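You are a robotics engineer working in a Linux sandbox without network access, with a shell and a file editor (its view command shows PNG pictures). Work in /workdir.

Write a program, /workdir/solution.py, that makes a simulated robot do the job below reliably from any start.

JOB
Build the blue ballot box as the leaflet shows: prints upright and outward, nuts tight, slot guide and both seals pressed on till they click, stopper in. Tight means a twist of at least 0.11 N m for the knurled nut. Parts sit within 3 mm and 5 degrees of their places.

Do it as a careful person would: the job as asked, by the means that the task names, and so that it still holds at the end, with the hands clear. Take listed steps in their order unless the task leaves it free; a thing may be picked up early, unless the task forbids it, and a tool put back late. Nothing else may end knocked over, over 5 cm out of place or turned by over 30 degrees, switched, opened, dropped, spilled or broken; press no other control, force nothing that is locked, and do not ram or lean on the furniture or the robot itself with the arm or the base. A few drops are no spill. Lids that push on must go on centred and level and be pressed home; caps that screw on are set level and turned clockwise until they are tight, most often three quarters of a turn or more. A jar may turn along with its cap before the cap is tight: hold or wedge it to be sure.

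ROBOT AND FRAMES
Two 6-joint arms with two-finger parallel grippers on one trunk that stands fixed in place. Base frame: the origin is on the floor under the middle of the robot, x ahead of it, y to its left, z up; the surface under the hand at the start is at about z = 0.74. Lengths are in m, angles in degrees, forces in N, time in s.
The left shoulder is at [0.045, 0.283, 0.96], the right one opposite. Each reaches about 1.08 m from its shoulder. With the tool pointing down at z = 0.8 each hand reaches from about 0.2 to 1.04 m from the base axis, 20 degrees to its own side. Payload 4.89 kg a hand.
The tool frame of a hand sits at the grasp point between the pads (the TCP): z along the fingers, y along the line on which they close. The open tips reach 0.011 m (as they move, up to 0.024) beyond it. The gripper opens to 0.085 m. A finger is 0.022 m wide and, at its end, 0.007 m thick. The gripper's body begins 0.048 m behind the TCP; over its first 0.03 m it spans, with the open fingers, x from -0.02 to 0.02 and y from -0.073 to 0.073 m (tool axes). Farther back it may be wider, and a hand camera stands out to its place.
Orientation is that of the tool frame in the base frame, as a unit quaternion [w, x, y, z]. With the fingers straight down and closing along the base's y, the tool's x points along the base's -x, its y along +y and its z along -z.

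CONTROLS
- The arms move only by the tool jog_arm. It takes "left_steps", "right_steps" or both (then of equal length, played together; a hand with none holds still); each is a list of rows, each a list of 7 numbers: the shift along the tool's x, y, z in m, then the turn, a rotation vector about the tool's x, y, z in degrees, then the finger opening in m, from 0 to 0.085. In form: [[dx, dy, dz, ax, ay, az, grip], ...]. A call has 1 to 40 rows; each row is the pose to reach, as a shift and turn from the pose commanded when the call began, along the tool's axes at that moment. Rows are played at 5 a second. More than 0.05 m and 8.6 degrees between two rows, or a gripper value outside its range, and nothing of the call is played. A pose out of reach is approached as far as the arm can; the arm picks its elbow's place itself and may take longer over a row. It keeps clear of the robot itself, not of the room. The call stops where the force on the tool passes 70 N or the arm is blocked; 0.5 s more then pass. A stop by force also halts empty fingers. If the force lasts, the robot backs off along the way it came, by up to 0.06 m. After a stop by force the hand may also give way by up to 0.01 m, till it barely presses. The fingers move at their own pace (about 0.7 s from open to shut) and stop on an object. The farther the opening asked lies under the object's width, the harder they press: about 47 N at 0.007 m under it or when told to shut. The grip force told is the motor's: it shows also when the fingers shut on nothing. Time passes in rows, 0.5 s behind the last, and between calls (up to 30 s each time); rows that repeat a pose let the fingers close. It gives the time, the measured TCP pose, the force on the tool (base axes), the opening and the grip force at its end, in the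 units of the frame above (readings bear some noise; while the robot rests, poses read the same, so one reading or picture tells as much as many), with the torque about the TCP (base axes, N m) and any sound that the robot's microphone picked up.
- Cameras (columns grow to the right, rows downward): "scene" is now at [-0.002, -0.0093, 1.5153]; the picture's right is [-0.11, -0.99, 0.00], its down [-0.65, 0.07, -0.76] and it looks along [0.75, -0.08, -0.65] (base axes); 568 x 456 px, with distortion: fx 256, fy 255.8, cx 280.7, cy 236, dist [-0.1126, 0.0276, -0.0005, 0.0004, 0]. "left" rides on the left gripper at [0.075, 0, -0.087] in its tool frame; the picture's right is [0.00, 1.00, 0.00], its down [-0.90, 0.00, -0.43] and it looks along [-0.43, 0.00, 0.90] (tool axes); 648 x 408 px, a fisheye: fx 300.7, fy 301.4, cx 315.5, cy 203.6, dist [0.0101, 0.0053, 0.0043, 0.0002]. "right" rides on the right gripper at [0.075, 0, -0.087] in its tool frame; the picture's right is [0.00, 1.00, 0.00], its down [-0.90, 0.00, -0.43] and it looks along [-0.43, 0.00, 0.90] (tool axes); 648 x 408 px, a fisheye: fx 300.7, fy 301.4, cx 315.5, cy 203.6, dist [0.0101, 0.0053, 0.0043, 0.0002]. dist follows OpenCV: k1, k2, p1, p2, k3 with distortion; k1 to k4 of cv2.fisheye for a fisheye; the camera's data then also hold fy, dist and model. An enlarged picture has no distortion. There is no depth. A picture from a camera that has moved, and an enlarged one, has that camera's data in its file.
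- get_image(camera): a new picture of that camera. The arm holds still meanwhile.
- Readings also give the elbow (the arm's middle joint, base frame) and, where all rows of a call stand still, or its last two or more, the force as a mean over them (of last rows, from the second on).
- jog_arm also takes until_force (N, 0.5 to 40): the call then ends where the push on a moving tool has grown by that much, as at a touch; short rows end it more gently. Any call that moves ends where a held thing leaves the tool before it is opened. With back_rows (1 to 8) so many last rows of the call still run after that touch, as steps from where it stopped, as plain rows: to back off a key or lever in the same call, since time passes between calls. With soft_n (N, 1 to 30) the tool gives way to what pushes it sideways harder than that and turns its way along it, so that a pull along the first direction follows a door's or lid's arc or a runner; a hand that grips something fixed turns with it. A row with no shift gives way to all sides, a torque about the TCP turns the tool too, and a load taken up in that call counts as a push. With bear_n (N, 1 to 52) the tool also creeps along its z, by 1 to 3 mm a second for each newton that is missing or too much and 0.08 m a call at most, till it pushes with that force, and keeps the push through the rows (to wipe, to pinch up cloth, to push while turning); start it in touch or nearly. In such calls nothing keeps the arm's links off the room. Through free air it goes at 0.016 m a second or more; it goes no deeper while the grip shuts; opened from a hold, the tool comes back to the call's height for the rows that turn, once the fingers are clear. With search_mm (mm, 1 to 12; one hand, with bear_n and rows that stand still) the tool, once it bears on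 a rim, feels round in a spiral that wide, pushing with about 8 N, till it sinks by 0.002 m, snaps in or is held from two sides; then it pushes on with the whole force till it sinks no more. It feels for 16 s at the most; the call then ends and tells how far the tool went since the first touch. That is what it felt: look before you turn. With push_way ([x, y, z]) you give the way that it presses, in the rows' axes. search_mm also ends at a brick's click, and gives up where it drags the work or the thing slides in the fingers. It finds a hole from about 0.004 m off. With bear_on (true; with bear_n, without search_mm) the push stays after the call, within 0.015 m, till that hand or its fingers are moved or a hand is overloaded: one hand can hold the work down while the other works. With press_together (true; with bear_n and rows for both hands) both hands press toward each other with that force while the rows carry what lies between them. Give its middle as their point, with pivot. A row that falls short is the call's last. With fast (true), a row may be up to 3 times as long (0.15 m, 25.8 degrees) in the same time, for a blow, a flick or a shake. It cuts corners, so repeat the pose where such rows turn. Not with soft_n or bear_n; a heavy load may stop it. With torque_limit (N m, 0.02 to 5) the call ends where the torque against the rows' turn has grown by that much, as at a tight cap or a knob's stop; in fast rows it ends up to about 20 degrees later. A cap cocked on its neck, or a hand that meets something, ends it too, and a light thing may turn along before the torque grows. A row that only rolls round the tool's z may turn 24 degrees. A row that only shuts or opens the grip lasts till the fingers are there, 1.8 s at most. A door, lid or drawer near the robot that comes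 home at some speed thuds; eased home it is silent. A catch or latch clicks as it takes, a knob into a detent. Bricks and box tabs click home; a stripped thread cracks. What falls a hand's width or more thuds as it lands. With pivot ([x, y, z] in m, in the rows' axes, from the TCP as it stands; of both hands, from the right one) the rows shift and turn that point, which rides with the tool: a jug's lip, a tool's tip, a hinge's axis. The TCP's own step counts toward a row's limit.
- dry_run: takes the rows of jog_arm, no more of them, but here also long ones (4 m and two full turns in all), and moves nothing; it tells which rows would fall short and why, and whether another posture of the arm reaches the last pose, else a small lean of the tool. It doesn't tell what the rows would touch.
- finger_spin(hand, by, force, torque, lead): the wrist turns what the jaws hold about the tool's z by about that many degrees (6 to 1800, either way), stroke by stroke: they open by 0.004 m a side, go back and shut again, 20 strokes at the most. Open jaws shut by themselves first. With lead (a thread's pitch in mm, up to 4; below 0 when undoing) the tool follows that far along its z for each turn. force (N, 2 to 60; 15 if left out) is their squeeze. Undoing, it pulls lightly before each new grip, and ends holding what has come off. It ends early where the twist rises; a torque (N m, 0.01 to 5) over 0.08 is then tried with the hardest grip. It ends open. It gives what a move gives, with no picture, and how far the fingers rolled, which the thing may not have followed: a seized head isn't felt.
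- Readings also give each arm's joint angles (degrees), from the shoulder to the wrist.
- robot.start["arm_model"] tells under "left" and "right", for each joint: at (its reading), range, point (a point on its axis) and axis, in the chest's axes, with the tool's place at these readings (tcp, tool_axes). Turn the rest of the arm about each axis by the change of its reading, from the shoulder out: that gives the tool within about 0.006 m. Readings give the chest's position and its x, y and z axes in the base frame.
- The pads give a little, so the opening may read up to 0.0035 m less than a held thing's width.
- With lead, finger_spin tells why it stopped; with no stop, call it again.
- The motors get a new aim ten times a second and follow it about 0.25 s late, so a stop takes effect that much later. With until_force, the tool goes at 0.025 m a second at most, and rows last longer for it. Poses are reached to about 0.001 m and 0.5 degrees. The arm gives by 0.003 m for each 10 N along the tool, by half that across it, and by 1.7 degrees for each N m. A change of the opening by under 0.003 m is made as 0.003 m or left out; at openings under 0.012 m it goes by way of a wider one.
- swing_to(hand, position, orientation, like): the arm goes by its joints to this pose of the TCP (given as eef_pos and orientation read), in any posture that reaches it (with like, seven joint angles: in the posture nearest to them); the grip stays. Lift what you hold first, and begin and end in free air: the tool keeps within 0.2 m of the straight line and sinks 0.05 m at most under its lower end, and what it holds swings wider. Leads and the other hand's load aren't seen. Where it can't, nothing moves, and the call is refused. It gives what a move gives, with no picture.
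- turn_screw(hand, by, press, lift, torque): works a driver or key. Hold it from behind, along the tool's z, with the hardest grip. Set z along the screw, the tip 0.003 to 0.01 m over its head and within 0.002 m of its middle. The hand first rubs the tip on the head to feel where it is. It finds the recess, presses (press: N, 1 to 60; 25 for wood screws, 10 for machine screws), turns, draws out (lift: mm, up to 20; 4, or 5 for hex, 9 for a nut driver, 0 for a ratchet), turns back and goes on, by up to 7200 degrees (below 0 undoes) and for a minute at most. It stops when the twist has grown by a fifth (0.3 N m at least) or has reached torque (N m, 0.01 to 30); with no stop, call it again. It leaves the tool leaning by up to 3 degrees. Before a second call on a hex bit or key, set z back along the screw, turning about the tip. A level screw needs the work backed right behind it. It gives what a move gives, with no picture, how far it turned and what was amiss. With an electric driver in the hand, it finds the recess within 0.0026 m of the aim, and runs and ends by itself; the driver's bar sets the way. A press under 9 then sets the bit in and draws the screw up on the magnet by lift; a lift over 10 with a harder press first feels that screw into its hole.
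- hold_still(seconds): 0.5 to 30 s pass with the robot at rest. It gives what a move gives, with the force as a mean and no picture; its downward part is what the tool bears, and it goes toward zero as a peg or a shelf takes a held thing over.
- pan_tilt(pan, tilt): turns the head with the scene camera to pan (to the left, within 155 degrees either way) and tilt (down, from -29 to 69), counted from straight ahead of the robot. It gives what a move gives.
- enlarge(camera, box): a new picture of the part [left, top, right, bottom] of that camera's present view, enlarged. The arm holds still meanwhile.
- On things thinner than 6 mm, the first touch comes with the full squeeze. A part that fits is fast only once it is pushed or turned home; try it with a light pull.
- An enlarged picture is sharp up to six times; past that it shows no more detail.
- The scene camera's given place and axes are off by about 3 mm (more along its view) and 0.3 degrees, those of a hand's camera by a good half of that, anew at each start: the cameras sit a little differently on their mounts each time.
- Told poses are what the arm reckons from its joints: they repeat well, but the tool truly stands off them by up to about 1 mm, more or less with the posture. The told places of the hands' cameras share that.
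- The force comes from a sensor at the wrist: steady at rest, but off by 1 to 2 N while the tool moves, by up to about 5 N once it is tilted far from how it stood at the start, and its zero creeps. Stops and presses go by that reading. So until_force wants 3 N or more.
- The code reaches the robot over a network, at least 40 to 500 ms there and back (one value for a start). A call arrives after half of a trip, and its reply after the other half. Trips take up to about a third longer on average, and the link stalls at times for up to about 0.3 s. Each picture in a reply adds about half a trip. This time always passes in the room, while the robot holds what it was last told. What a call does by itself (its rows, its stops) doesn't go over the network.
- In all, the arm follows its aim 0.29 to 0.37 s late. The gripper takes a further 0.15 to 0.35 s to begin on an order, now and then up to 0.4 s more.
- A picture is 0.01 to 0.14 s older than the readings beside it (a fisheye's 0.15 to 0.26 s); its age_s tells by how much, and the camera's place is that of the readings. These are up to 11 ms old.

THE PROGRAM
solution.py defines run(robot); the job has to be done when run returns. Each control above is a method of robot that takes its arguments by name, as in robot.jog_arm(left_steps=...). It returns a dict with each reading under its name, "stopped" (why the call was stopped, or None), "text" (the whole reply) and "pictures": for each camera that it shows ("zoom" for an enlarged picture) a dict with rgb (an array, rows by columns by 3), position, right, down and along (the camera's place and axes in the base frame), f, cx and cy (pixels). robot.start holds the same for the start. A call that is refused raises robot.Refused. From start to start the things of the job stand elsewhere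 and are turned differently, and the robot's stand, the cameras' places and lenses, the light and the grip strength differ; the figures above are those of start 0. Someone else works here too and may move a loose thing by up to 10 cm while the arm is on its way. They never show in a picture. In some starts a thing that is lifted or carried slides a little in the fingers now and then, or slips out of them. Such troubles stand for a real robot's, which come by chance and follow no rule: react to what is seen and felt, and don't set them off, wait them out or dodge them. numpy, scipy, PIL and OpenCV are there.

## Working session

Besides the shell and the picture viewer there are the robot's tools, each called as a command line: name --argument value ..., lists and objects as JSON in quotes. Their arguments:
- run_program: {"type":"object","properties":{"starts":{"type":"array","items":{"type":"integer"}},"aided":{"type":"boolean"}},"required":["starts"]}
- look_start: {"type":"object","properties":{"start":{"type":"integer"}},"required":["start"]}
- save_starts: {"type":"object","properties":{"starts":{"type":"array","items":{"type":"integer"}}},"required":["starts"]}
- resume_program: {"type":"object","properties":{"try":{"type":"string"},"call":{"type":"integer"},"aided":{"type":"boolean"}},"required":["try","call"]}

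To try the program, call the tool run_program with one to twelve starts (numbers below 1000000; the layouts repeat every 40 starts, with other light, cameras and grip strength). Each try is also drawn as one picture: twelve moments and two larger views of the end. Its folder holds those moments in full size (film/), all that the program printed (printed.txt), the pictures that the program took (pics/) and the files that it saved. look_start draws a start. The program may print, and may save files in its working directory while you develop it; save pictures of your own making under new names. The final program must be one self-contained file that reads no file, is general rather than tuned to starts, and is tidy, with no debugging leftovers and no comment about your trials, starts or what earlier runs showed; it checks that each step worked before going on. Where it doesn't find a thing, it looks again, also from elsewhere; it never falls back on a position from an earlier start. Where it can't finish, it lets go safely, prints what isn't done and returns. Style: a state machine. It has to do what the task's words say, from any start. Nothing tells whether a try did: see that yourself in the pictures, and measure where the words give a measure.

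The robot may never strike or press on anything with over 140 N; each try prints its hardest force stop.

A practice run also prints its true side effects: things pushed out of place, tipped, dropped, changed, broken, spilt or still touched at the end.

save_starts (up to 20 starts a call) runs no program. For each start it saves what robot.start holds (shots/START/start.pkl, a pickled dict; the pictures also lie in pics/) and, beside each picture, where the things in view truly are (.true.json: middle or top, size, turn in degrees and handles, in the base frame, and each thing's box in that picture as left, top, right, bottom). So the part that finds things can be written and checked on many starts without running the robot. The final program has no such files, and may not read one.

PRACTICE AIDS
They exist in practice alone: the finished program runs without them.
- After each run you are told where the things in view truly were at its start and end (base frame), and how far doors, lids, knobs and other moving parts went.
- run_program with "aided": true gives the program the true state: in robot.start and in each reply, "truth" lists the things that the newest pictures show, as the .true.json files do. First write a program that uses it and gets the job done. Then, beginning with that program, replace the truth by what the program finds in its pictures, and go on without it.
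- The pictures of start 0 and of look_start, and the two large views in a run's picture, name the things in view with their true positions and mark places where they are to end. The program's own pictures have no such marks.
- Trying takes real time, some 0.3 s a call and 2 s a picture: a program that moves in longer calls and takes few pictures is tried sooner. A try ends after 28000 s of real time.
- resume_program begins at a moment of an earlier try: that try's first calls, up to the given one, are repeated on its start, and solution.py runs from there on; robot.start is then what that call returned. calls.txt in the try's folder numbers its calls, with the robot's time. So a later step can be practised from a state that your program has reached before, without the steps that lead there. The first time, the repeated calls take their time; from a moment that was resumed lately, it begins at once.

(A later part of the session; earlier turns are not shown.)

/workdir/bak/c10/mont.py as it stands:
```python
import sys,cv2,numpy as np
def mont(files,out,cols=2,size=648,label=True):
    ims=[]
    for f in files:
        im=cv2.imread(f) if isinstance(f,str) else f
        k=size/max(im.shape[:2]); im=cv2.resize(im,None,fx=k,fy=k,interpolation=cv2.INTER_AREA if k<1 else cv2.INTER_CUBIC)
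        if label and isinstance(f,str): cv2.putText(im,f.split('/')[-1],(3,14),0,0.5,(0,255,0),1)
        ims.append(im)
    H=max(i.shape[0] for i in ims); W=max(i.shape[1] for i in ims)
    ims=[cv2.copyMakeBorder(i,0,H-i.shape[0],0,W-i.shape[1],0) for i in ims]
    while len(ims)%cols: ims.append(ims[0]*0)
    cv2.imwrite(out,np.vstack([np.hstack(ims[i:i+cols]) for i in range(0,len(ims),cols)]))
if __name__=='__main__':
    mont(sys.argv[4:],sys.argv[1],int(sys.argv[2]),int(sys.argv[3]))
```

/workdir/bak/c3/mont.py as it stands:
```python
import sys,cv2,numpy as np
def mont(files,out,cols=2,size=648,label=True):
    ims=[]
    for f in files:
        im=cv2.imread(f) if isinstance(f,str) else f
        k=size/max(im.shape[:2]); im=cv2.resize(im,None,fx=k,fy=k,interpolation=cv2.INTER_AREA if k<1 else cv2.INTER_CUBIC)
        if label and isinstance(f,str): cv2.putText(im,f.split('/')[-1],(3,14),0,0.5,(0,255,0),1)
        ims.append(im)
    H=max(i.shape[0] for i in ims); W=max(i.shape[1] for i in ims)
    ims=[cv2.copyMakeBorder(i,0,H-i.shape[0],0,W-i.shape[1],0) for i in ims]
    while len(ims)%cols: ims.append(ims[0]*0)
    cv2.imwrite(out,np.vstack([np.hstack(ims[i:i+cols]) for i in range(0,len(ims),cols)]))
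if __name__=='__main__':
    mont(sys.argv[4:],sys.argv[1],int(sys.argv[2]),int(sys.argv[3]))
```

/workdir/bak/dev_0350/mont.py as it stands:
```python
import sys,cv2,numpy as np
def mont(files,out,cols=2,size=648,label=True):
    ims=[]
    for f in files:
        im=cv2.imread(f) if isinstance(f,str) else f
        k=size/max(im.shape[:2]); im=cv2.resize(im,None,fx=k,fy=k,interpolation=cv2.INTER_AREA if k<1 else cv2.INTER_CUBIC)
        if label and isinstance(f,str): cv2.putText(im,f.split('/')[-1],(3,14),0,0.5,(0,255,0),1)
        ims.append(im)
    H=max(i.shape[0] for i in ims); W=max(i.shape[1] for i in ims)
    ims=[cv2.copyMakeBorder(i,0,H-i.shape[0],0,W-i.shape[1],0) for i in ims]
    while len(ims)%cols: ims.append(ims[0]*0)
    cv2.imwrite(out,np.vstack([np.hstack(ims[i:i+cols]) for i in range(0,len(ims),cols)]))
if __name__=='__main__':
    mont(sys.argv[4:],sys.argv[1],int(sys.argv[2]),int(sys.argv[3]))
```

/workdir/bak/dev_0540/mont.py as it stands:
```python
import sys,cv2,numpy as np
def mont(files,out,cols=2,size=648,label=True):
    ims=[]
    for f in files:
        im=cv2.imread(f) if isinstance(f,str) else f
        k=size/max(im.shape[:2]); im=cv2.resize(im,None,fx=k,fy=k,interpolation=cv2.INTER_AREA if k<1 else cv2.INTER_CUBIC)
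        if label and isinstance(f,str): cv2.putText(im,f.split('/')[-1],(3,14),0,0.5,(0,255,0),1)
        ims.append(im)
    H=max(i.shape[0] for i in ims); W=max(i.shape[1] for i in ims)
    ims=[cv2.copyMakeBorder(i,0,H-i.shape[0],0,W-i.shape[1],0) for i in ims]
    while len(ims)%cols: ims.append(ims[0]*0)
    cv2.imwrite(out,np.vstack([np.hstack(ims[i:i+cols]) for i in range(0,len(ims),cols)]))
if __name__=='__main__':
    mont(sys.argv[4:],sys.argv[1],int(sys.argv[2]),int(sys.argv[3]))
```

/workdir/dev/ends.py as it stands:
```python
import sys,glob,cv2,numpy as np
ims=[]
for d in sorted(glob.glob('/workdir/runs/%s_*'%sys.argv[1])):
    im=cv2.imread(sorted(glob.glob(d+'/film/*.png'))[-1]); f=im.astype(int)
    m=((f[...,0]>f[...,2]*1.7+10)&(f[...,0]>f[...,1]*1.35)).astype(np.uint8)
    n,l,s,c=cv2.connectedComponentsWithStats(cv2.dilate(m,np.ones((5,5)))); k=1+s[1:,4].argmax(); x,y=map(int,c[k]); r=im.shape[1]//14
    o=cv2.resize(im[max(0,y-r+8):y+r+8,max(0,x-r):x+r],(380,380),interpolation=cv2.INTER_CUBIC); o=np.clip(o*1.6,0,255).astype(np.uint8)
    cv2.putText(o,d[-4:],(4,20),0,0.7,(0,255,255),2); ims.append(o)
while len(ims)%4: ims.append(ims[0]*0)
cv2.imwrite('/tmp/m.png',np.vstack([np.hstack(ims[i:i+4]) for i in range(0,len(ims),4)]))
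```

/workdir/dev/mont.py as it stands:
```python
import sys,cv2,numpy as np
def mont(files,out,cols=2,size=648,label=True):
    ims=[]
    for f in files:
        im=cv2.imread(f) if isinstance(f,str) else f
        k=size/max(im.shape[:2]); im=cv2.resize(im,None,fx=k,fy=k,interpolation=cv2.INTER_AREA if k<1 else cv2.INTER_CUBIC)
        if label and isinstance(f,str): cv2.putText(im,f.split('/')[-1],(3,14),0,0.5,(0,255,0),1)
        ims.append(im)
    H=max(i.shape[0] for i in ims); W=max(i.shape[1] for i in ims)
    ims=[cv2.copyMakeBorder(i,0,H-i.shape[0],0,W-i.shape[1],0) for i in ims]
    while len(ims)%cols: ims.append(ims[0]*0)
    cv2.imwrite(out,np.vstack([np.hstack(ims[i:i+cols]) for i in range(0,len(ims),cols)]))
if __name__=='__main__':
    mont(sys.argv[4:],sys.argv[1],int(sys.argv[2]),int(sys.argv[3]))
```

run_program --starts '[6064,6065,6066,6067,6068,6069,6070,6071,6072,6073,6074,6075]'

```text
start 6064: the program ran to its end; ended at 1463 s after 579 calls; force stops 0; side effects: none; picture: runs/063_start6064/film.png
truly, at the start (base frame, m): ballot box base middle [0.856, -0.128, 0.816], turned 88.0 degrees; corner post middle [0.678, 0.062, 0.805], turned -77.0 degrees; corner post middle [0.691, 0.007, 0.805], turned -77.0 degrees; corner post middle [0.704, -0.047, 0.805], turned -77.0 degrees; corner post middle [0.717, -0.102, 0.805], turned -77.0 degrees; window panel middle [0.834, 0.119, 0.803], turned -84.0 degrees; window panel middle [0.87, 0.122, 0.803], turned -84.0 degrees; printed panel middle [0.906, 0.126, 0.803], turned -84.0 degrees; printed panel middle [0.942, 0.129, 0.803], turned -84.0 degrees; ballot box top plate middle [0.867, -0.455, 0.76], turned -90.0 degrees; slot stopper middle [0.669, -0.574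, 0.754], turned -27.0 degrees; slot guide middle [0.852, -0.624, 0.749], turned -5.0 degrees; knurled nut middle [0.702, -0.236, 0.747], turned -45.0 degrees; red seal middle [0.647, -0.402, 0.748], turned -11.0 degrees; knurled nut middle [0.656, -0.197, 0.747], turned 56.0 degrees; red seal middle [0.729, -0.318, 0.748], turned -17.0 degrees
truly, at the end (base frame, m): ballot box base middle [0.83, -0.234, 0.816], turned 91.0 degrees; corner post middle [0.894, -0.143, 0.805], turned -90.0 degrees; corner post middle [0.767, -0.324, 0.805], turned -89.0 degrees; corner post middle [0.896, -0.323, 0.805], turned -90.0 degrees; corner post middle [0.764, -0.144, 0.805], turned -89.0 degrees; window panel middle [0.83, -0.144, 0.805], turned -180.0 degrees; window panel middle [0.832, -0.323, 0.805], turned -179.0 degrees; printed panel middle [0.895, -0.233, 0.805], turned 91.0 degrees; printed panel middle [0.765, -0.234, 0.805], turned -89.0 degrees; ballot box top plate middle [0.83, -0.234, 0.88], turned 90.0 degrees; slot stopper middle [0.862, -0.234, 0.88], turned 90.0 degrees; slot guide middle [0.862, -0.234, 0.867], turned 90.0 degrees; knurled nut middle [0.895, -0.143, 0.871], turned -76.0 degrees; red seal middle [0.765, -0.145, 0.89], turned -12.0 degrees; knurled nut middle [0.766, -0.325, 0.871], turned 44.0 degrees; red seal middle [0.896, -0.323, 0.89], turned -30.0 degrees
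The ballot box is built.

start 6065: the program ran to its end; ended at 1390 s after 547 calls; force stops 0; side effects: none; picture: runs/063_start6065/film.png
truly, at the start (base frame, m): ballot box base middle [0.788, -0.223, 0.816], turned -97.0 degrees; corner post middle [0.731, 0.139, 0.805], turned -100.0 degrees; corner post middle [0.721, 0.084, 0.805], turned -100.0 degrees; corner post middle [0.711, 0.029, 0.805], turned -100.0 degrees; corner post middle [0.701, -0.026, 0.805], turned -100.0 degrees; window panel middle [0.857, 0.019, 0.803], turned -62.0 degrees; window panel middle [0.888, 0.036, 0.803], turned -62.0 degrees; printed panel middle [0.92, 0.053, 0.803], turned -62.0 degrees; printed panel middle [0.952, 0.071, 0.803], turned -62.0 degrees; ballot box top plate middle [0.965, -0.591, 0.76], turned -16.0 degrees; slot stopper middle [0.829, -0.738, 0.754], turned 12.0 degrees; slot guide middle [0.97, -0.295, 0.749], turned 62.0 degrees; knurled nut middle [0.79, -0.376, 0.747], turned 86.0 degrees; red seal middle [0.731, -0.436, 0.748], turned 163.0 degrees; knurled nut middle [0.71, -0.597, 0.747], turned -171.0 degrees; red seal middle [0.728, -0.507, 0.748], turned -135.0 degrees
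truly, at the end (base frame, m): ballot box base middle [0.783, -0.224, 0.816], turned -97.0 degrees; corner post middle [0.86, -0.142, 0.805], turned -98.0 degrees; corner post middle [0.708, -0.305, 0.805], turned -95.0 degrees; corner post middle [0.837, -0.321, 0.805], turned -98.0 degrees; corner post middle [0.73, -0.127, 0.805], turned -98.0 degrees; window panel middle [0.796, -0.134, 0.805], turned 173.0 degrees; window panel middle [0.773, -0.313, 0.805], turned 173.0 degrees; printed panel middle [0.849, -0.232, 0.805], turned 83.0 degrees; printed panel middle [0.718, -0.216, 0.805], turned -97.0 degrees; ballot box top plate middle [0.783, -0.224, 0.88], turned 83.0 degrees; slot stopper middle [0.815, -0.228, 0.88], turned 83.0 degrees; slot guide middle [0.815, -0.228, 0.867], turned 83.0 degrees; knurled nut middle [0.859, -0.143, 0.871], turned 8.0 degrees; red seal middle [0.73, -0.127, 0.89], turned 173.0 degrees; knurled nut middle [0.708, -0.305, 0.871], turned -150.0 degrees; red seal middle [0.837, -0.321, 0.89], turned -98.0 degrees
POSTS: the post has left the fingers
The ballot box is built.

start 6066: the program ran to its end; ended at 1535 s after 557 calls; force stops 0; side effects: none; picture: runs/063_start6066/film.png
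truly, at the start (base frame, m): ballot box base middle [0.914, -0.117, 0.816], turned -158.0 degrees; corner post middle [0.748, 0.234, 0.805], turned -97.0 degrees; corner post middle [0.741, 0.178, 0.805], turned -97.0 degrees; corner post middle [0.735, 0.122, 0.805], turned -97.0 degrees; corner post middle [0.728, 0.067, 0.805], turned -97.0 degrees; window panel middle [0.866, 0.135, 0.803], turned -80.0 degrees; window panel middle [0.902, 0.141, 0.803], turned -80.0 degrees; printed panel middle [0.937, 0.147, 0.803], turned -80.0 degrees; printed panel middle [0.973, 0.153, 0.803], turned -80.0 degrees; ballot box top plate middle [0.966, -0.373, 0.76], turned -87.0 degrees; slot stopper middle [0.677, -0.503, 0.754], turned 79.0 degrees; slot guide middle [0.807, -0.34, 0.749], turned -61.0 degrees; knurled nut middle [0.659, -0.134, 0.747], turned 62.0 degrees; red seal middle [0.715, -0.424, 0.748], turned 27.0 degrees; knurled nut middle [0.692, -0.317, 0.747], turned 21.0 degrees; red seal middle [0.792, -0.599, 0.748], turned 92.0 degrees
truly, at the end (base frame, m): ballot box base middle [0.8, -0.174, 0.816], turned -149.0 degrees; corner post middle [0.91, -0.183, 0.805], turned -150.0 degrees; corner post middle [0.689, -0.165, 0.805], turned -58.0 degrees; corner post middle [0.756, -0.276, 0.805], turned -59.0 degrees; corner post middle [0.844, -0.072, 0.805], turned -59.0 degrees; window panel middle [0.877, -0.127, 0.805], turned 121.0 degrees; window panel middle [0.723, -0.221, 0.805], turned 121.0 degrees; printed panel middle [0.833, -0.229, 0.805], turned 31.0 degrees; printed panel middle [0.767, -0.118, 0.805], turned -149.0 degrees; ballot box top plate middle [0.8, -0.175, 0.88], turned 31.0 degrees; slot stopper middle [0.817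, -0.202, 0.88], turned -150.0 degrees; slot guide middle [0.817, -0.202, 0.867], turned -149.0 degrees; knurled nut middle [0.689, -0.165, 0.871], turned 109.0 degrees; red seal middle [0.844, -0.072, 0.89], turned 58.0 degrees; knurled nut middle [0.757, -0.276, 0.871], turned -9.0 degrees; red seal middle [0.757, -0.276, 0.89], turned 97.0 degrees
The ballot box is built.

start 6067: the program ran to its end; ended at 1347 s after 563 calls; force stops 0; side effects: none; picture: runs/063_start6067/film.png
truly, at the start (base frame, m): ballot box base middle [0.866, -0.131, 0.816], turned -114.0 degrees; corner post middle [0.66, 0.221, 0.805], turned -88.0 degrees; corner post middle [0.663, 0.166, 0.805], turned -88.0 degrees; corner post middle [0.665, 0.11, 0.805], turned -88.0 degrees; corner post middle [0.668, 0.054, 0.805], turned -88.0 degrees; window panel middle [0.834, 0.19, 0.803], turned -108.0 degrees; window panel middle [0.869, 0.179, 0.803], turned -108.0 degrees; printed panel middle [0.903, 0.168, 0.803], turned -108.0 degrees; printed panel middle [0.937, 0.157, 0.803], turned -108.0 degrees; ballot box top plate middle [1.013, -0.48, 0.76], turned 18.0 degrees; slot stopper middle [0.745, -0.331, 0.754], turned -137.0 degrees; slot guide middle [0.642, -0.273, 0.749], turned 87.0 degrees; knurled nut middle [0.772, 0.037, 0.747], turned -162.0 degrees; red seal middle [0.678, -0.588, 0.748], turned 163.0 degrees; knurled nut middle [0.718, -0.122, 0.747], turned -23.0 degrees; red seal middle [0.691, -0.26, 0.748], turned -9.0 degrees
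truly, at the end (base frame, m): ballot box base middle [0.776, -0.129, 0.816], turned -115.0 degrees; corner post middle [0.873, -0.076, 0.805], turned -116.0 degrees; corner post middle [0.678, -0.182, 0.805], turned -114.0 degrees; corner post middle [0.796, -0.238, 0.805], turned -116.0 degrees; corner post middle [0.756, -0.02, 0.805], turned -116.0 degrees; window panel middle [0.815, -0.048, 0.805], turned 155.0 degrees; window panel middle [0.738, -0.211, 0.805], turned 154.0 degrees; printed panel middle [0.835, -0.156, 0.805], turned 65.0 degrees; printed panel middle [0.717, -0.101, 0.805], turned -116.0 degrees; ballot box top plate middle [0.775, -0.129, 0.88], turned 65.0 degrees; slot stopper middle [0.805, -0.143, 0.88], turned -115.0 degrees; slot guide middle [0.804, -0.143, 0.867], turned 65.0 degrees; knurled nut middle [0.873, -0.076, 0.871], turned -130.0 degrees; red seal middle [0.755, -0.02, 0.89], turned -131.0 degrees; knurled nut middle [0.678, -0.183, 0.871], turned -77.0 degrees; red seal middle [0.796, -0.238, 0.89], turned -34.0 degrees
The ballot box is built.

start 6068: the program ran to its end; ended at 1312 s after 556 calls; force stops 0; side effects: none; picture: runs/063_start6068/film.png
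truly, at the start (base frame, m): ballot box base middle [0.855, -0.183, 0.816], turned 175.0 degrees; corner post middle [0.652, 0.027, 0.805], turned -78.0 degrees; corner post middle [0.663, -0.028, 0.805], turned -78.0 degrees; corner post middle [0.675, -0.083, 0.805], turned -78.0 degrees; corner post middle [0.687, -0.137, 0.805], turned -78.0 degrees; window panel middle [0.808, 0.016, 0.803], turned -61.0 degrees; window panel middle [0.839, 0.033, 0.803], turned -61.0 degrees; printed panel middle [0.871, 0.051, 0.803], turned -61.0 degrees; printed panel middle [0.902, 0.068, 0.803], turned -61.0 degrees; ballot box top plate middle [0.982, -0.582, 0.76], turned -4.0 degrees; slot stopper middle [0.662, -0.706, 0.754], turned -79.0 degrees; slot guide middle [0.766, -0.397, 0.749], turned 74.0 degrees; knurled nut middle [0.693, -0.339, 0.747], turned -114.0 degrees; red seal middle [0.805, -0.733, 0.748], turned 91.0 degrees; knurled nut middle [0.858, -0.387, 0.747], turned 83.0 degrees; red seal middle [0.632, -0.349, 0.748], turned 95.0 degrees
truly, at the end (base frame, m): ballot box base middle [0.81, -0.254, 0.816], turned 160.0 degrees; corner post middle [0.749, -0.162, 0.805], turned -111.0 degrees; corner post middle [0.872, -0.347, 0.805], turned -110.0 degrees; corner post middle [0.917, -0.225, 0.805], turned -111.0 degrees; corner post middle [0.703, -0.284, 0.805], turned -111.0 degrees; window panel middle [0.726, -0.223, 0.805], turned -111.0 degrees; window panel middle [0.894, -0.285, 0.805], turned -110.0 degrees; printed panel middle [0.834, -0.193, 0.805], turned 160.0 degrees; printed panel middle [0.788, -0.316, 0.805], turned -21.0 degrees; ballot box top plate middle [0.81, -0.254, 0.88], turned -21.0 degrees; slot stopper middle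 [0.799, -0.283, 0.88], turned -20.0 degrees; slot guide middle [0.799, -0.284, 0.867], turned -20.0 degrees; knurled nut middle [0.917, -0.225, 0.871], turned -145.0 degrees; red seal middle [0.917, -0.225, 0.89], turned 116.0 degrees; knurled nut middle [0.871, -0.347, 0.871], turned -9.0 degrees; red seal middle [0.703, -0.284, 0.89], turned 119.0 degrees
TOP: the top has left the fingers
The ballot box is built.

start 6069: the program ran to its end; ended at 676 s after 222 calls; force stops 0; side effects: none; picture: runs/063_start6069/film.png
truly, at the start (base frame, m): ballot box base middle [0.876, -0.065, 0.816], turned -175.0 degrees; corner post middle [0.647, 0.221, 0.805], turned -72.0 degrees; corner post middle [0.664, 0.167, 0.805], turned -72.0 degrees; corner post middle [0.68, 0.114, 0.805], turned -72.0 degrees; corner post middle [0.697, 0.061, 0.805], turned -72.0 degrees; window panel middle [0.834, 0.201, 0.803], turned -111.0 degrees; window panel middle [0.868, 0.189, 0.803], turned -111.0 degrees; printed panel middle [0.901, 0.176, 0.803], turned -111.0 degrees; printed panel middle [0.935, 0.163, 0.803], turned -111.0 degrees; ballot box top plate middle [0.896, -0.447, 0.76], turned -87.0 degrees; slot stopper middle [0.713, -0.335, 0.754], turned 163.0 degrees; slot guide middle [0.667, -0.129, 0.749], turned 23.0 degrees; knurled nut middle [0.635, -0.366, 0.747], turned -90.0 degrees; red seal middle [0.741, -0.194, 0.748], turned 16.0 degrees; knurled nut middle [0.812, -0.293, 0.747], turned -95.0 degrees; red seal middle [0.755, -0.682, 0.748], turned -51.0 degrees
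truly, at the end (base frame, m): ballot box base middle [0.757, -0.089, 0.816], turned 169.0 degrees; corner post middle [0.833, -0.169, 0.805], turned -99.0 degrees; corner post middle [0.68, -0.008, 0.805], turned -101.0 degrees; corner post middle [0.657, -0.136, 0.805], turned -100.0 degrees; corner post middle [0.857, -0.042, 0.805], turned 169.0 degrees; window panel middle [0.831, -0.099, 0.805], turned -99.0 degrees; window panel middle [0.868, 0.189, 0.803], turned -111.0 degrees; printed panel middle [0.901, 0.176, 0.803], turned -111.0 degrees; printed panel middle [0.935, 0.163, 0.803], turned -111.0 degrees; ballot box top plate middle [0.896, -0.447, 0.76], turned -87.0 degrees; slot stopper middle [0.713, -0.335, 0.754], turned 163.0 degrees; slot guide middle [0.908, -0.64, 0.749], turned -23.0 degrees; knurled nut middle [0.635, -0.366, 0.747], turned -90.0 degrees; red seal middle [0.741, -0.194, 0.748], turned 16.0 degrees; knurled nut middle [0.812, -0.293, 0.747], turned -95.0 degrees; red seal middle [0.755, -0.682, 0.748], turned -51.0 degrees
POSTS: the post has left the fingers
PANELS: the window has left the fingers
PANELS: the window doesn't sit in its place
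PANELS: the window panel is hemmed in
PANELS: the window panel is hemmed in
PANELS: the window panel is hemmed in
PANELS: the window panel is hemmed in
PANELS: the window panel is hemmed in
PANELS: the window panel is hemmed in
Not done: 2 x window, 2 x printed, 1 x top, 4 x nut, 2 x seal, 1 x guide, 1 x stopper

start 6070: the program ran to its end; ended at 1482 s after 575 calls; force stops 0; side effects: none; picture: runs/063_start6070/film.png
truly, at the start (base frame, m): ballot box base middle [0.854, -0.123, 0.816], turned -12.0 degrees; corner post middle [0.668, 0.251, 0.805], turned -90.0 degrees; corner post middle [0.668, 0.195, 0.805], turned -90.0 degrees; corner post middle [0.667, 0.139, 0.805], turned -90.0 degrees; corner post middle [0.667, 0.083, 0.805], turned -90.0 degrees; window panel middle [0.781, 0.096, 0.803], turned -99.0 degrees; window panel middle [0.816, 0.091, 0.803], turned -99.0 degrees; printed panel middle [0.852, 0.085, 0.803], turned -99.0 degrees; printed panel middle [0.887, 0.08, 0.803], turned -99.0 degrees; ballot box top plate middle [0.908, -0.504, 0.76], turned -98.0 degrees; slot stopper middle [0.726, -0.533, 0.761], turned -114.0 degrees; slot guide middle [0.839, -0.338, 0.749], turned -23.0 degrees; knurled nut middle [0.646, -0.104, 0.747], turned -60.0 degrees; red seal middle [0.625, -0.471, 0.748], turned -19.0 degrees; knurled nut middle [0.708, -0.13, 0.747], turned 85.0 degrees; red seal middle [0.754, -0.64, 0.748], turned 95.0 degrees
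truly, at the end (base frame, m): ballot box base middle [0.779, -0.149, 0.816], turned -13.0 degrees; corner post middle [0.707, -0.065, 0.805], turned -104.0 degrees; corner post middle [0.852, -0.233, 0.805], turned -103.0 degrees; corner post middle [0.882, -0.106, 0.805], turned -103.0 degrees; corner post middle [0.677, -0.192, 0.805], turned -103.0 degrees; window panel middle [0.692, -0.128, 0.805], turned -103.0 degrees; window panel middle [0.867, -0.169, 0.805], turned -103.0 degrees; printed panel middle [0.795, -0.086, 0.805], turned 167.0 degrees; printed panel middle [0.765, -0.212, 0.805], turned -13.0 degrees; ballot box top plate middle [0.78, -0.149, 0.88], turned -13.0 degrees; slot stopper middle [0.773, -0.18, 0.88], turned 166.0 degrees; slot guide middle [0.772, -0.18, 0.867], turned -14.0 degrees; knurled nut middle [0.706, -0.065, 0.871], turned -77.0 degrees; red seal middle [0.677, -0.192, 0.89], turned 12.0 degrees; knurled nut middle [0.677, -0.192, 0.871], turned 47.0 degrees; red seal middle [0.882, -0.106, 0.89], turned 126.0 degrees
MAKE_ROOM: the base has been moved
SEALS: the top has been moved
The ballot box is built.

start 6071: the program ran to its end; ended at 1368 s after 565 calls; force stops 0; side effects: none; picture: runs/063_start6071/film.png
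truly, at the start (base frame, m): ballot box base middle [0.798, -0.182, 0.816], turned 8.0 degrees; corner post middle [0.718, 0.172, 0.805], turned -87.0 degrees; corner post middle [0.721, 0.116, 0.805], turned -87.0 degrees; corner post middle [0.724, 0.06, 0.805], turned -87.0 degrees; corner post middle [0.726, 0.004, 0.805], turned -87.0 degrees; window panel middle [0.827, 0.059, 0.803], turned -71.0 degrees; window panel middle [0.861, 0.071, 0.803], turned -71.0 degrees; printed panel middle [0.895, 0.083, 0.803], turned -71.0 degrees; printed panel middle [0.929, 0.095, 0.803], turned -71.0 degrees; ballot box top plate middle [0.888, -0.479, 0.76], turned -86.0 degrees; slot stopper middle [0.823, -0.689, 0.754], turned -152.0 degrees; slot guide middle [0.742, -0.402, 0.749], turned -63.0 degrees; knurled nut middle [0.654, -0.023, 0.747], turned 170.0 degrees; red seal middle [0.661, -0.467, 0.748], turned 96.0 degrees; knurled nut middle [0.654, -0.405, 0.747], turned -144.0 degrees; red seal middle [0.662, -0.624, 0.748], turned 163.0 degrees
truly, at the end (base frame, m): ballot box base middle [0.796, -0.182, 0.816], turned 21.0 degrees; corner post middle [0.904, -0.21, 0.805], turned -71.0 degrees; corner post middle [0.688, -0.154, 0.805], turned -69.0 degrees; corner post middle [0.736, -0.275, 0.805], turned -67.0 degrees; corner post middle [0.857, -0.088, 0.805], turned -68.0 degrees; window panel middle [0.881, -0.149, 0.805], turned 112.0 degrees; window panel middle [0.712, -0.215, 0.805], turned 111.0 degrees; printed panel middle [0.82, -0.242, 0.805], turned 21.0 degrees; printed panel middle [0.774, -0.121, 0.805], turned -159.0 degrees; ballot box top plate middle [0.797, -0.182, 0.88], turned 21.0 degrees; slot stopper middle [0.81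, -0.212, 0.88], turned -159.0 degrees; slot guide middle [0.809, -0.212, 0.867], turned 22.0 degrees; knurled nut middle [0.904, -0.21, 0.871], turned 128.0 degrees; red seal middle [0.857, -0.089, 0.89], turned 116.0 degrees; knurled nut middle [0.857, -0.089, 0.871], turned -136.0 degrees; red seal middle [0.736, -0.275, 0.89], turned -175.0 degrees
STOPPER: the stopper has left the fingers
The ballot box is built.

start 6072: the program ran to its end; ended at 1446 s after 598 calls; force stops 0; side effects: none; picture: runs/063_start6072/film.png
truly, at the start (base frame, m): ballot box base middle [0.884, -0.182, 0.816], turned 91.0 degrees; corner post middle [0.761, 0.164, 0.805], turned -105.0 degrees; corner post middle [0.746, 0.11, 0.805], turned -105.0 degrees; corner post middle [0.732, 0.056, 0.805], turned -105.0 degrees; corner post middle [0.717, 0.002, 0.805], turned -105.0 degrees; window panel middle [0.86, 0.052, 0.803], turned -86.0 degrees; window panel middle [0.896, 0.055, 0.803], turned -86.0 degrees; printed panel middle [0.932, 0.057, 0.803], turned -86.0 degrees; printed panel middle [0.967, 0.06, 0.803], turned -86.0 degrees; ballot box top plate middle [0.965, -0.516, 0.76], turned -86.0 degrees; slot stopper middle [0.821, -0.717, 0.754], turned 104.0 degrees; slot guide middle [0.76, -0.474, 0.749], turned -143.0 degrees; knurled nut middle [0.729, -0.135, 0.747], turned 113.0 degrees; red seal middle [1.022, -0.298, 0.748], turned -125.0 degrees; knurled nut middle [0.704, -0.599, 0.747], turned -73.0 degrees; red seal middle [0.72, -0.556, 0.748], turned -127.0 degrees
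truly, at the end (base frame, m): ballot box base middle [0.834, -0.241, 0.816], turned 91.0 degrees; corner post middle [0.896, -0.149, 0.805], turned 178.0 degrees; corner post middle [0.772, -0.332, 0.805], turned -91.0 degrees; corner post middle [0.901, -0.329, 0.805], turned -89.0 degrees; corner post middle [0.767, -0.153, 0.805], turned -89.0 degrees; window panel middle [0.832, -0.151, 0.805], turned -178.0 degrees; window panel middle [0.837, -0.33, 0.805], turned -178.0 degrees; printed panel middle [0.899, -0.239, 0.805], turned 92.0 degrees; printed panel middle [0.769, -0.242, 0.805], turned -88.0 degrees; ballot box top plate middle [0.833, -0.24, 0.88], turned 91.0 degrees; slot stopper middle [0.866, -0.24, 0.88], turned -89.0 degrees; slot guide middle [0.865, -0.239, 0.867], turned 91.0 degrees; knurled nut middle [0.897, -0.149, 0.871], turned 99.0 degrees; knurled nut middle [0.771, -0.332, 0.871], turned -50.0 degrees; red seal middle [0.767, -0.153, 0.89], turned -81.0 degrees; knurled nut middle [0.767, -0.153, 0.871], turned -33.0 degrees
POSTS: the post has left the fingers
The ballot box is built.

start 6073: the program ran to its end; ended at 1601 s after 633 calls; force stops 0; side effects: none; picture: runs/063_start6073/film.png
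truly, at the start (base frame, m): ballot box base middle [0.881, -0.158, 0.816], turned -77.0 degrees; corner post middle [0.761, 0.226, 0.805], turned -87.0 degrees; corner post middle [0.763, 0.17, 0.805], turned -87.0 degrees; corner post middle [0.766, 0.114, 0.805], turned -87.0 degrees; corner post middle [0.769, 0.058, 0.805], turned -87.0 degrees; window panel middle [0.893, 0.122, 0.803], turned -87.0 degrees; window panel middle [0.929, 0.124, 0.803], turned -87.0 degrees; printed panel middle [0.965, 0.126, 0.803], turned -87.0 degrees; printed panel middle [1.001, 0.128, 0.803], turned -87.0 degrees; ballot box top plate middle [0.961, -0.493, 0.76], turned -89.0 degrees; slot stopper middle [0.697, -0.527, 0.754], turned 94.0 degrees; slot guide middle [0.72, -0.384, 0.749], turned -60.0 degrees; knurled nut middle [0.699, -0.076, 0.747], turned -7.0 degrees; red seal middle [0.85, -0.362, 0.748], turned 7.0 degrees; knurled nut middle [0.691, -0.137, 0.747], turned 113.0 degrees; red seal middle [0.831, -0.648, 0.748], turned -24.0 degrees
truly, at the end (base frame, m): ballot box base middle [0.819, -0.171, 0.816], turned -77.0 degrees; corner post middle [0.862, -0.068, 0.805], turned 13.0 degrees; corner post middle [0.777, -0.273, 0.805], turned -77.0 degrees; corner post middle [0.903, -0.243, 0.805], turned -77.0 degrees; corner post middle [0.735, -0.098, 0.805], turned -76.0 degrees; window panel middle [0.799, -0.083, 0.805], turned -167.0 degrees; window panel middle [0.84, -0.259, 0.805], turned -167.0 degrees; printed panel middle [0.883, -0.155, 0.805], turned 103.0 degrees; printed panel middle [0.757, -0.186, 0.805], turned -77.0 degrees; ballot box top plate middle [0.819, -0.171, 0.88], turned -77.0 degrees; slot stopper middle [0.788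, -0.178, 0.88], turned 103.0 degrees; slot guide middle [0.788, -0.178, 0.867], turned -77.0 degrees; knurled nut middle [0.777, -0.273, 0.871], turned -5.0 degrees; red seal middle [0.735, -0.098, 0.89], turned 33.0 degrees; knurled nut middle [0.735, -0.098, 0.871], turned 101.0 degrees; red seal middle [0.904, -0.243, 0.89], turned -11.0 degrees
NUTS: the nut has left the fingers
STOPPER: the stopper doesn't sit in its place
The ballot box is built.

start 6074: the program ran to its end; ended at 1364 s after 577 calls; force stops 0; side effects: none; picture: runs/063_start6074/film.png
truly, at the start (base frame, m): ballot box base middle [0.785, -0.217, 0.816], turned -94.0 degrees; corner post middle [0.652, 0.159, 0.805], turned -88.0 degrees; corner post middle [0.654, 0.104, 0.805], turned -88.0 degrees; corner post middle [0.656, 0.048, 0.805], turned -88.0 degrees; corner post middle [0.657, -0.008, 0.805], turned -88.0 degrees; window panel middle [0.774, -0.012, 0.803], turned -78.0 degrees; window panel middle [0.809, -0.004, 0.803], turned -78.0 degrees; printed panel middle [0.845, 0.003, 0.803], turned -78.0 degrees; printed panel middle [0.88, 0.011, 0.803], turned -78.0 degrees; ballot box top plate middle [0.872, -0.511, 0.76], turned 90.0 degrees; slot stopper middle [0.659, -0.574, 0.754], turned 168.0 degrees; slot guide middle [0.706, -0.405, 0.749], turned 116.0 degrees; red seal middle [0.605, -0.495, 0.748], turned 48.0 degrees; knurled nut middle [0.652, -0.261, 0.747], turned 177.0 degrees; red seal middle [0.628, -0.445, 0.748], turned 4.0 degrees; knurled nut middle [0.75, -0.706, 0.747], turned -176.0 degrees
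truly, at the end (base frame, m): ballot box base middle [0.785, -0.219, 0.816], turned -95.0 degrees; corner post middle [0.857, -0.135, 0.805], turned -93.0 degrees; corner post middle [0.713, -0.303, 0.805], turned -94.0 degrees; corner post middle [0.843, -0.314, 0.805], turned -95.0 degrees; corner post middle [0.728, -0.123, 0.805], turned -95.0 degrees; window panel middle [0.793, -0.13, 0.805], turned 175.0 degrees; window panel middle [0.779, -0.309, 0.805], turned 176.0 degrees; printed panel middle [0.851, -0.225, 0.805], turned 85.0 degrees; printed panel middle [0.72, -0.212, 0.805], turned -95.0 degrees; ballot box top plate middle [0.784, -0.22, 0.88], turned -95.0 degrees; slot stopper middle [0.753, -0.217, 0.88], turned -95.0 degrees; slot guide middle [0.753, -0.217, 0.867], turned 85.0 degrees; red seal middle [0.727, -0.124, 0.89], turned 87.0 degrees; knurled nut middle [0.727, -0.124, 0.871], turned 149.0 degrees; red seal middle [0.843, -0.314, 0.89], turned 0.0 degrees; knurled nut middle [0.713, -0.303, 0.871], turned -152.0 degrees
TOP: the fingers missed the top
The ballot box is built.

start 6075: the program ran to its end; ended at 1673 s after 679 calls; force stops 0; side effects: none; picture: runs/063_start6075/film.png
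truly, at the start (base frame, m): ballot box base middle [0.855, -0.103, 0.816], turned -169.0 degrees; corner post middle [0.663, 0.241, 0.805], turned -93.0 degrees; corner post middle [0.66, 0.186, 0.805], turned -93.0 degrees; corner post middle [0.656, 0.13, 0.805], turned -93.0 degrees; corner post middle [0.653, 0.074, 0.805], turned -93.0 degrees; window panel middle [0.79, 0.128, 0.803], turned -101.0 degrees; window panel middle [0.825, 0.121, 0.803], turned -101.0 degrees; printed panel middle [0.86, 0.114, 0.803], turned -101.0 degrees; printed panel middle [0.896, 0.107, 0.803], turned -101.0 degrees; ballot box top plate middle [0.862, -0.42, 0.76], turned 91.0 degrees; slot stopper middle [0.658, -0.489, 0.754], turned -18.0 degrees; slot guide middle [0.761, -0.239, 0.749], turned -5.0 degrees; knurled nut middle [0.69, -0.309, 0.747], turned 143.0 degrees; red seal middle [0.611, -0.239, 0.748], turned 166.0 degrees; knurled nut middle [0.662, -0.154, 0.747], turned -151.0 degrees; red seal middle [0.712, -0.643, 0.748], turned 149.0 degrees
truly, at the end (base frame, m): ballot box base middle [0.807, -0.196, 0.816], turned -155.0 degrees; corner post middle [0.916, -0.216, 0.805], turned -65.0 degrees; corner post middle [0.697, -0.176, 0.805], turned -63.0 degrees; corner post middle [0.754, -0.293, 0.805], turned -63.0 degrees; corner post middle [0.86, -0.098, 0.805], turned -64.0 degrees; window panel middle [0.887, -0.156, 0.805], turned 116.0 degrees; window panel middle [0.726, -0.235, 0.805], turned 116.0 degrees; printed panel middle [0.835, -0.254, 0.805], turned 25.0 degrees; printed panel middle [0.778, -0.137, 0.805], turned -155.0 degrees; ballot box top plate middle [0.806, -0.196, 0.88], turned -154.0 degrees; slot stopper middle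 [0.793, -0.167, 0.88], turned 25.0 degrees; slot guide middle [0.793, -0.167, 0.867], turned 26.0 degrees; knurled nut middle [0.753, -0.293, 0.871], turned 99.0 degrees; red seal middle [0.86, -0.098, 0.89], turned -169.0 degrees; knurled nut middle [0.697, -0.176, 0.871], turned -156.0 degrees; red seal middle [0.753, -0.293, 0.89], turned 174.0 degrees
POSTS: the post has left the fingers
PANELS: the window has left the fingers
PANELS: the printed has left the fingers
GUIDE: the guide has left the fingers
The ballot box is built.
```

```bash
cd /workdir; export OMP_NUM_THREADS=1; python3 dev/ends.py 063; cp /tmp/m.png /tmp/ends.png; cd runs/063_start6069; ls pics | grep png | tr '\n' ' '; sed -n 140,222p calls.txt | tr '\n' ';' | sed 's/ s jog_arm//g'; cd pics; python3 /workdir/dev/mont.py /tmp/m.png 5 340 $(ls *zoom.png | tail -20)
```

```text
000_left.png 000_right.png 000_scene.png 003_zoom.png 004_zoom.png 007_zoom.png 010_zoom.png 012_zoom.png 016_zoom.png 017_zoom.png 020_zoom.png 022_zoom.png 025_zoom.png 027_zoom.png 030_zoom.png 034_zoom.png 042_zoom.png 052_zoom.png 061_zoom.png 065_zoom.png 073_zoom.png 074_zoom.png 084_zoom.png 088_zoom.png 094_zoom.png 095_zoom.png 105_zoom.png 108_zoom.png 118_zoom.png 121_zoom.png 123_zoom.png 127_zoom.png 133_zoom.png 139_zoom.png 140_zoom.png 152_zoom.png 156_zoom.png 161_zoom.png 162_zoom.png 171_zoom.png 175_zoom.png 182_zoom.png 184_zoom.png 196_zoom.png 198_zoom.png 200_zoom.png 202_zoom.png 204_zoom.png 206_zoom.png 208_zoom.png 211_zoom.png 213_zoom.png 215_zoom.png 219_zoom.png 222_zoom.png 224_zoom.png 227_zoom.png 230_zoom.png 232_zoom.png 234_zoom.png 238_zoom.png 240_zoom.png 243_zoom.png 246_zoom.png 249_zoom.png 251_zoom.png 253_zoom.png 257_zoom.png 259_zoom.png 261_zoom.png 140 377.1;141 378.3;142 378.6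 s enlarge;143 383.1;144 384.9;145 387.0;146 390.0;147 392.8;148 393.0 s enlarge;149 397.6;150 397.9 s enlarge;151 401.4;152 403.4;153 405.1;154 407.3;155 409.9;156 412.3;157 416.5;158 418.2;159 420.4;160 425.4;161 425.7 s enlarge;162 430.4;163 430.7 s enlarge;164 433.8;165 434.0 s enlarge;166 436.4 s enlarge;167 439.9;168 440.2 s enlarge;169 443.7;170 444.0 s enlarge;171 447.7;172 448.0 s enlarge;173 481.1;174 481.4 s enlarge;175 486.1;176 486.4 s enlarge;177 489.5;178 489.8 s enlarge;179 496.9;180 503.0;181 505.1;182 505.4 s enlarge;183 510.1;184 510.3 s enlarge;185 513.4;186 513.7 s enlarge;187 520.8;188 525.9;189 526.2 s enlarge;190 559.4;191 559.6 s enlarge;192 564.3;193 564.6 s enlarge;194 567.7;195 568.0 s enlarge;196 575.2;197 580.5;198 581.7;199 582.0 s enlarge;200 586.7;201 587.0 s enlarge;202 590.1;203 590.3 s enlarge;204 597.3;205 602.4;206 602.7 s enlarge;207 635.8;208 636.0 s enlarge;209 640.7;210 641.0 s enlarge;211 644.1;212 644.4 s enlarge;213 651.3;214 656.5;215 657.6;216 657.9 s enlarge;217 662.6;218 662.9 s enlarge;219 666.0;220 666.3 s enlarge;221 673.3;222 675.8;
```

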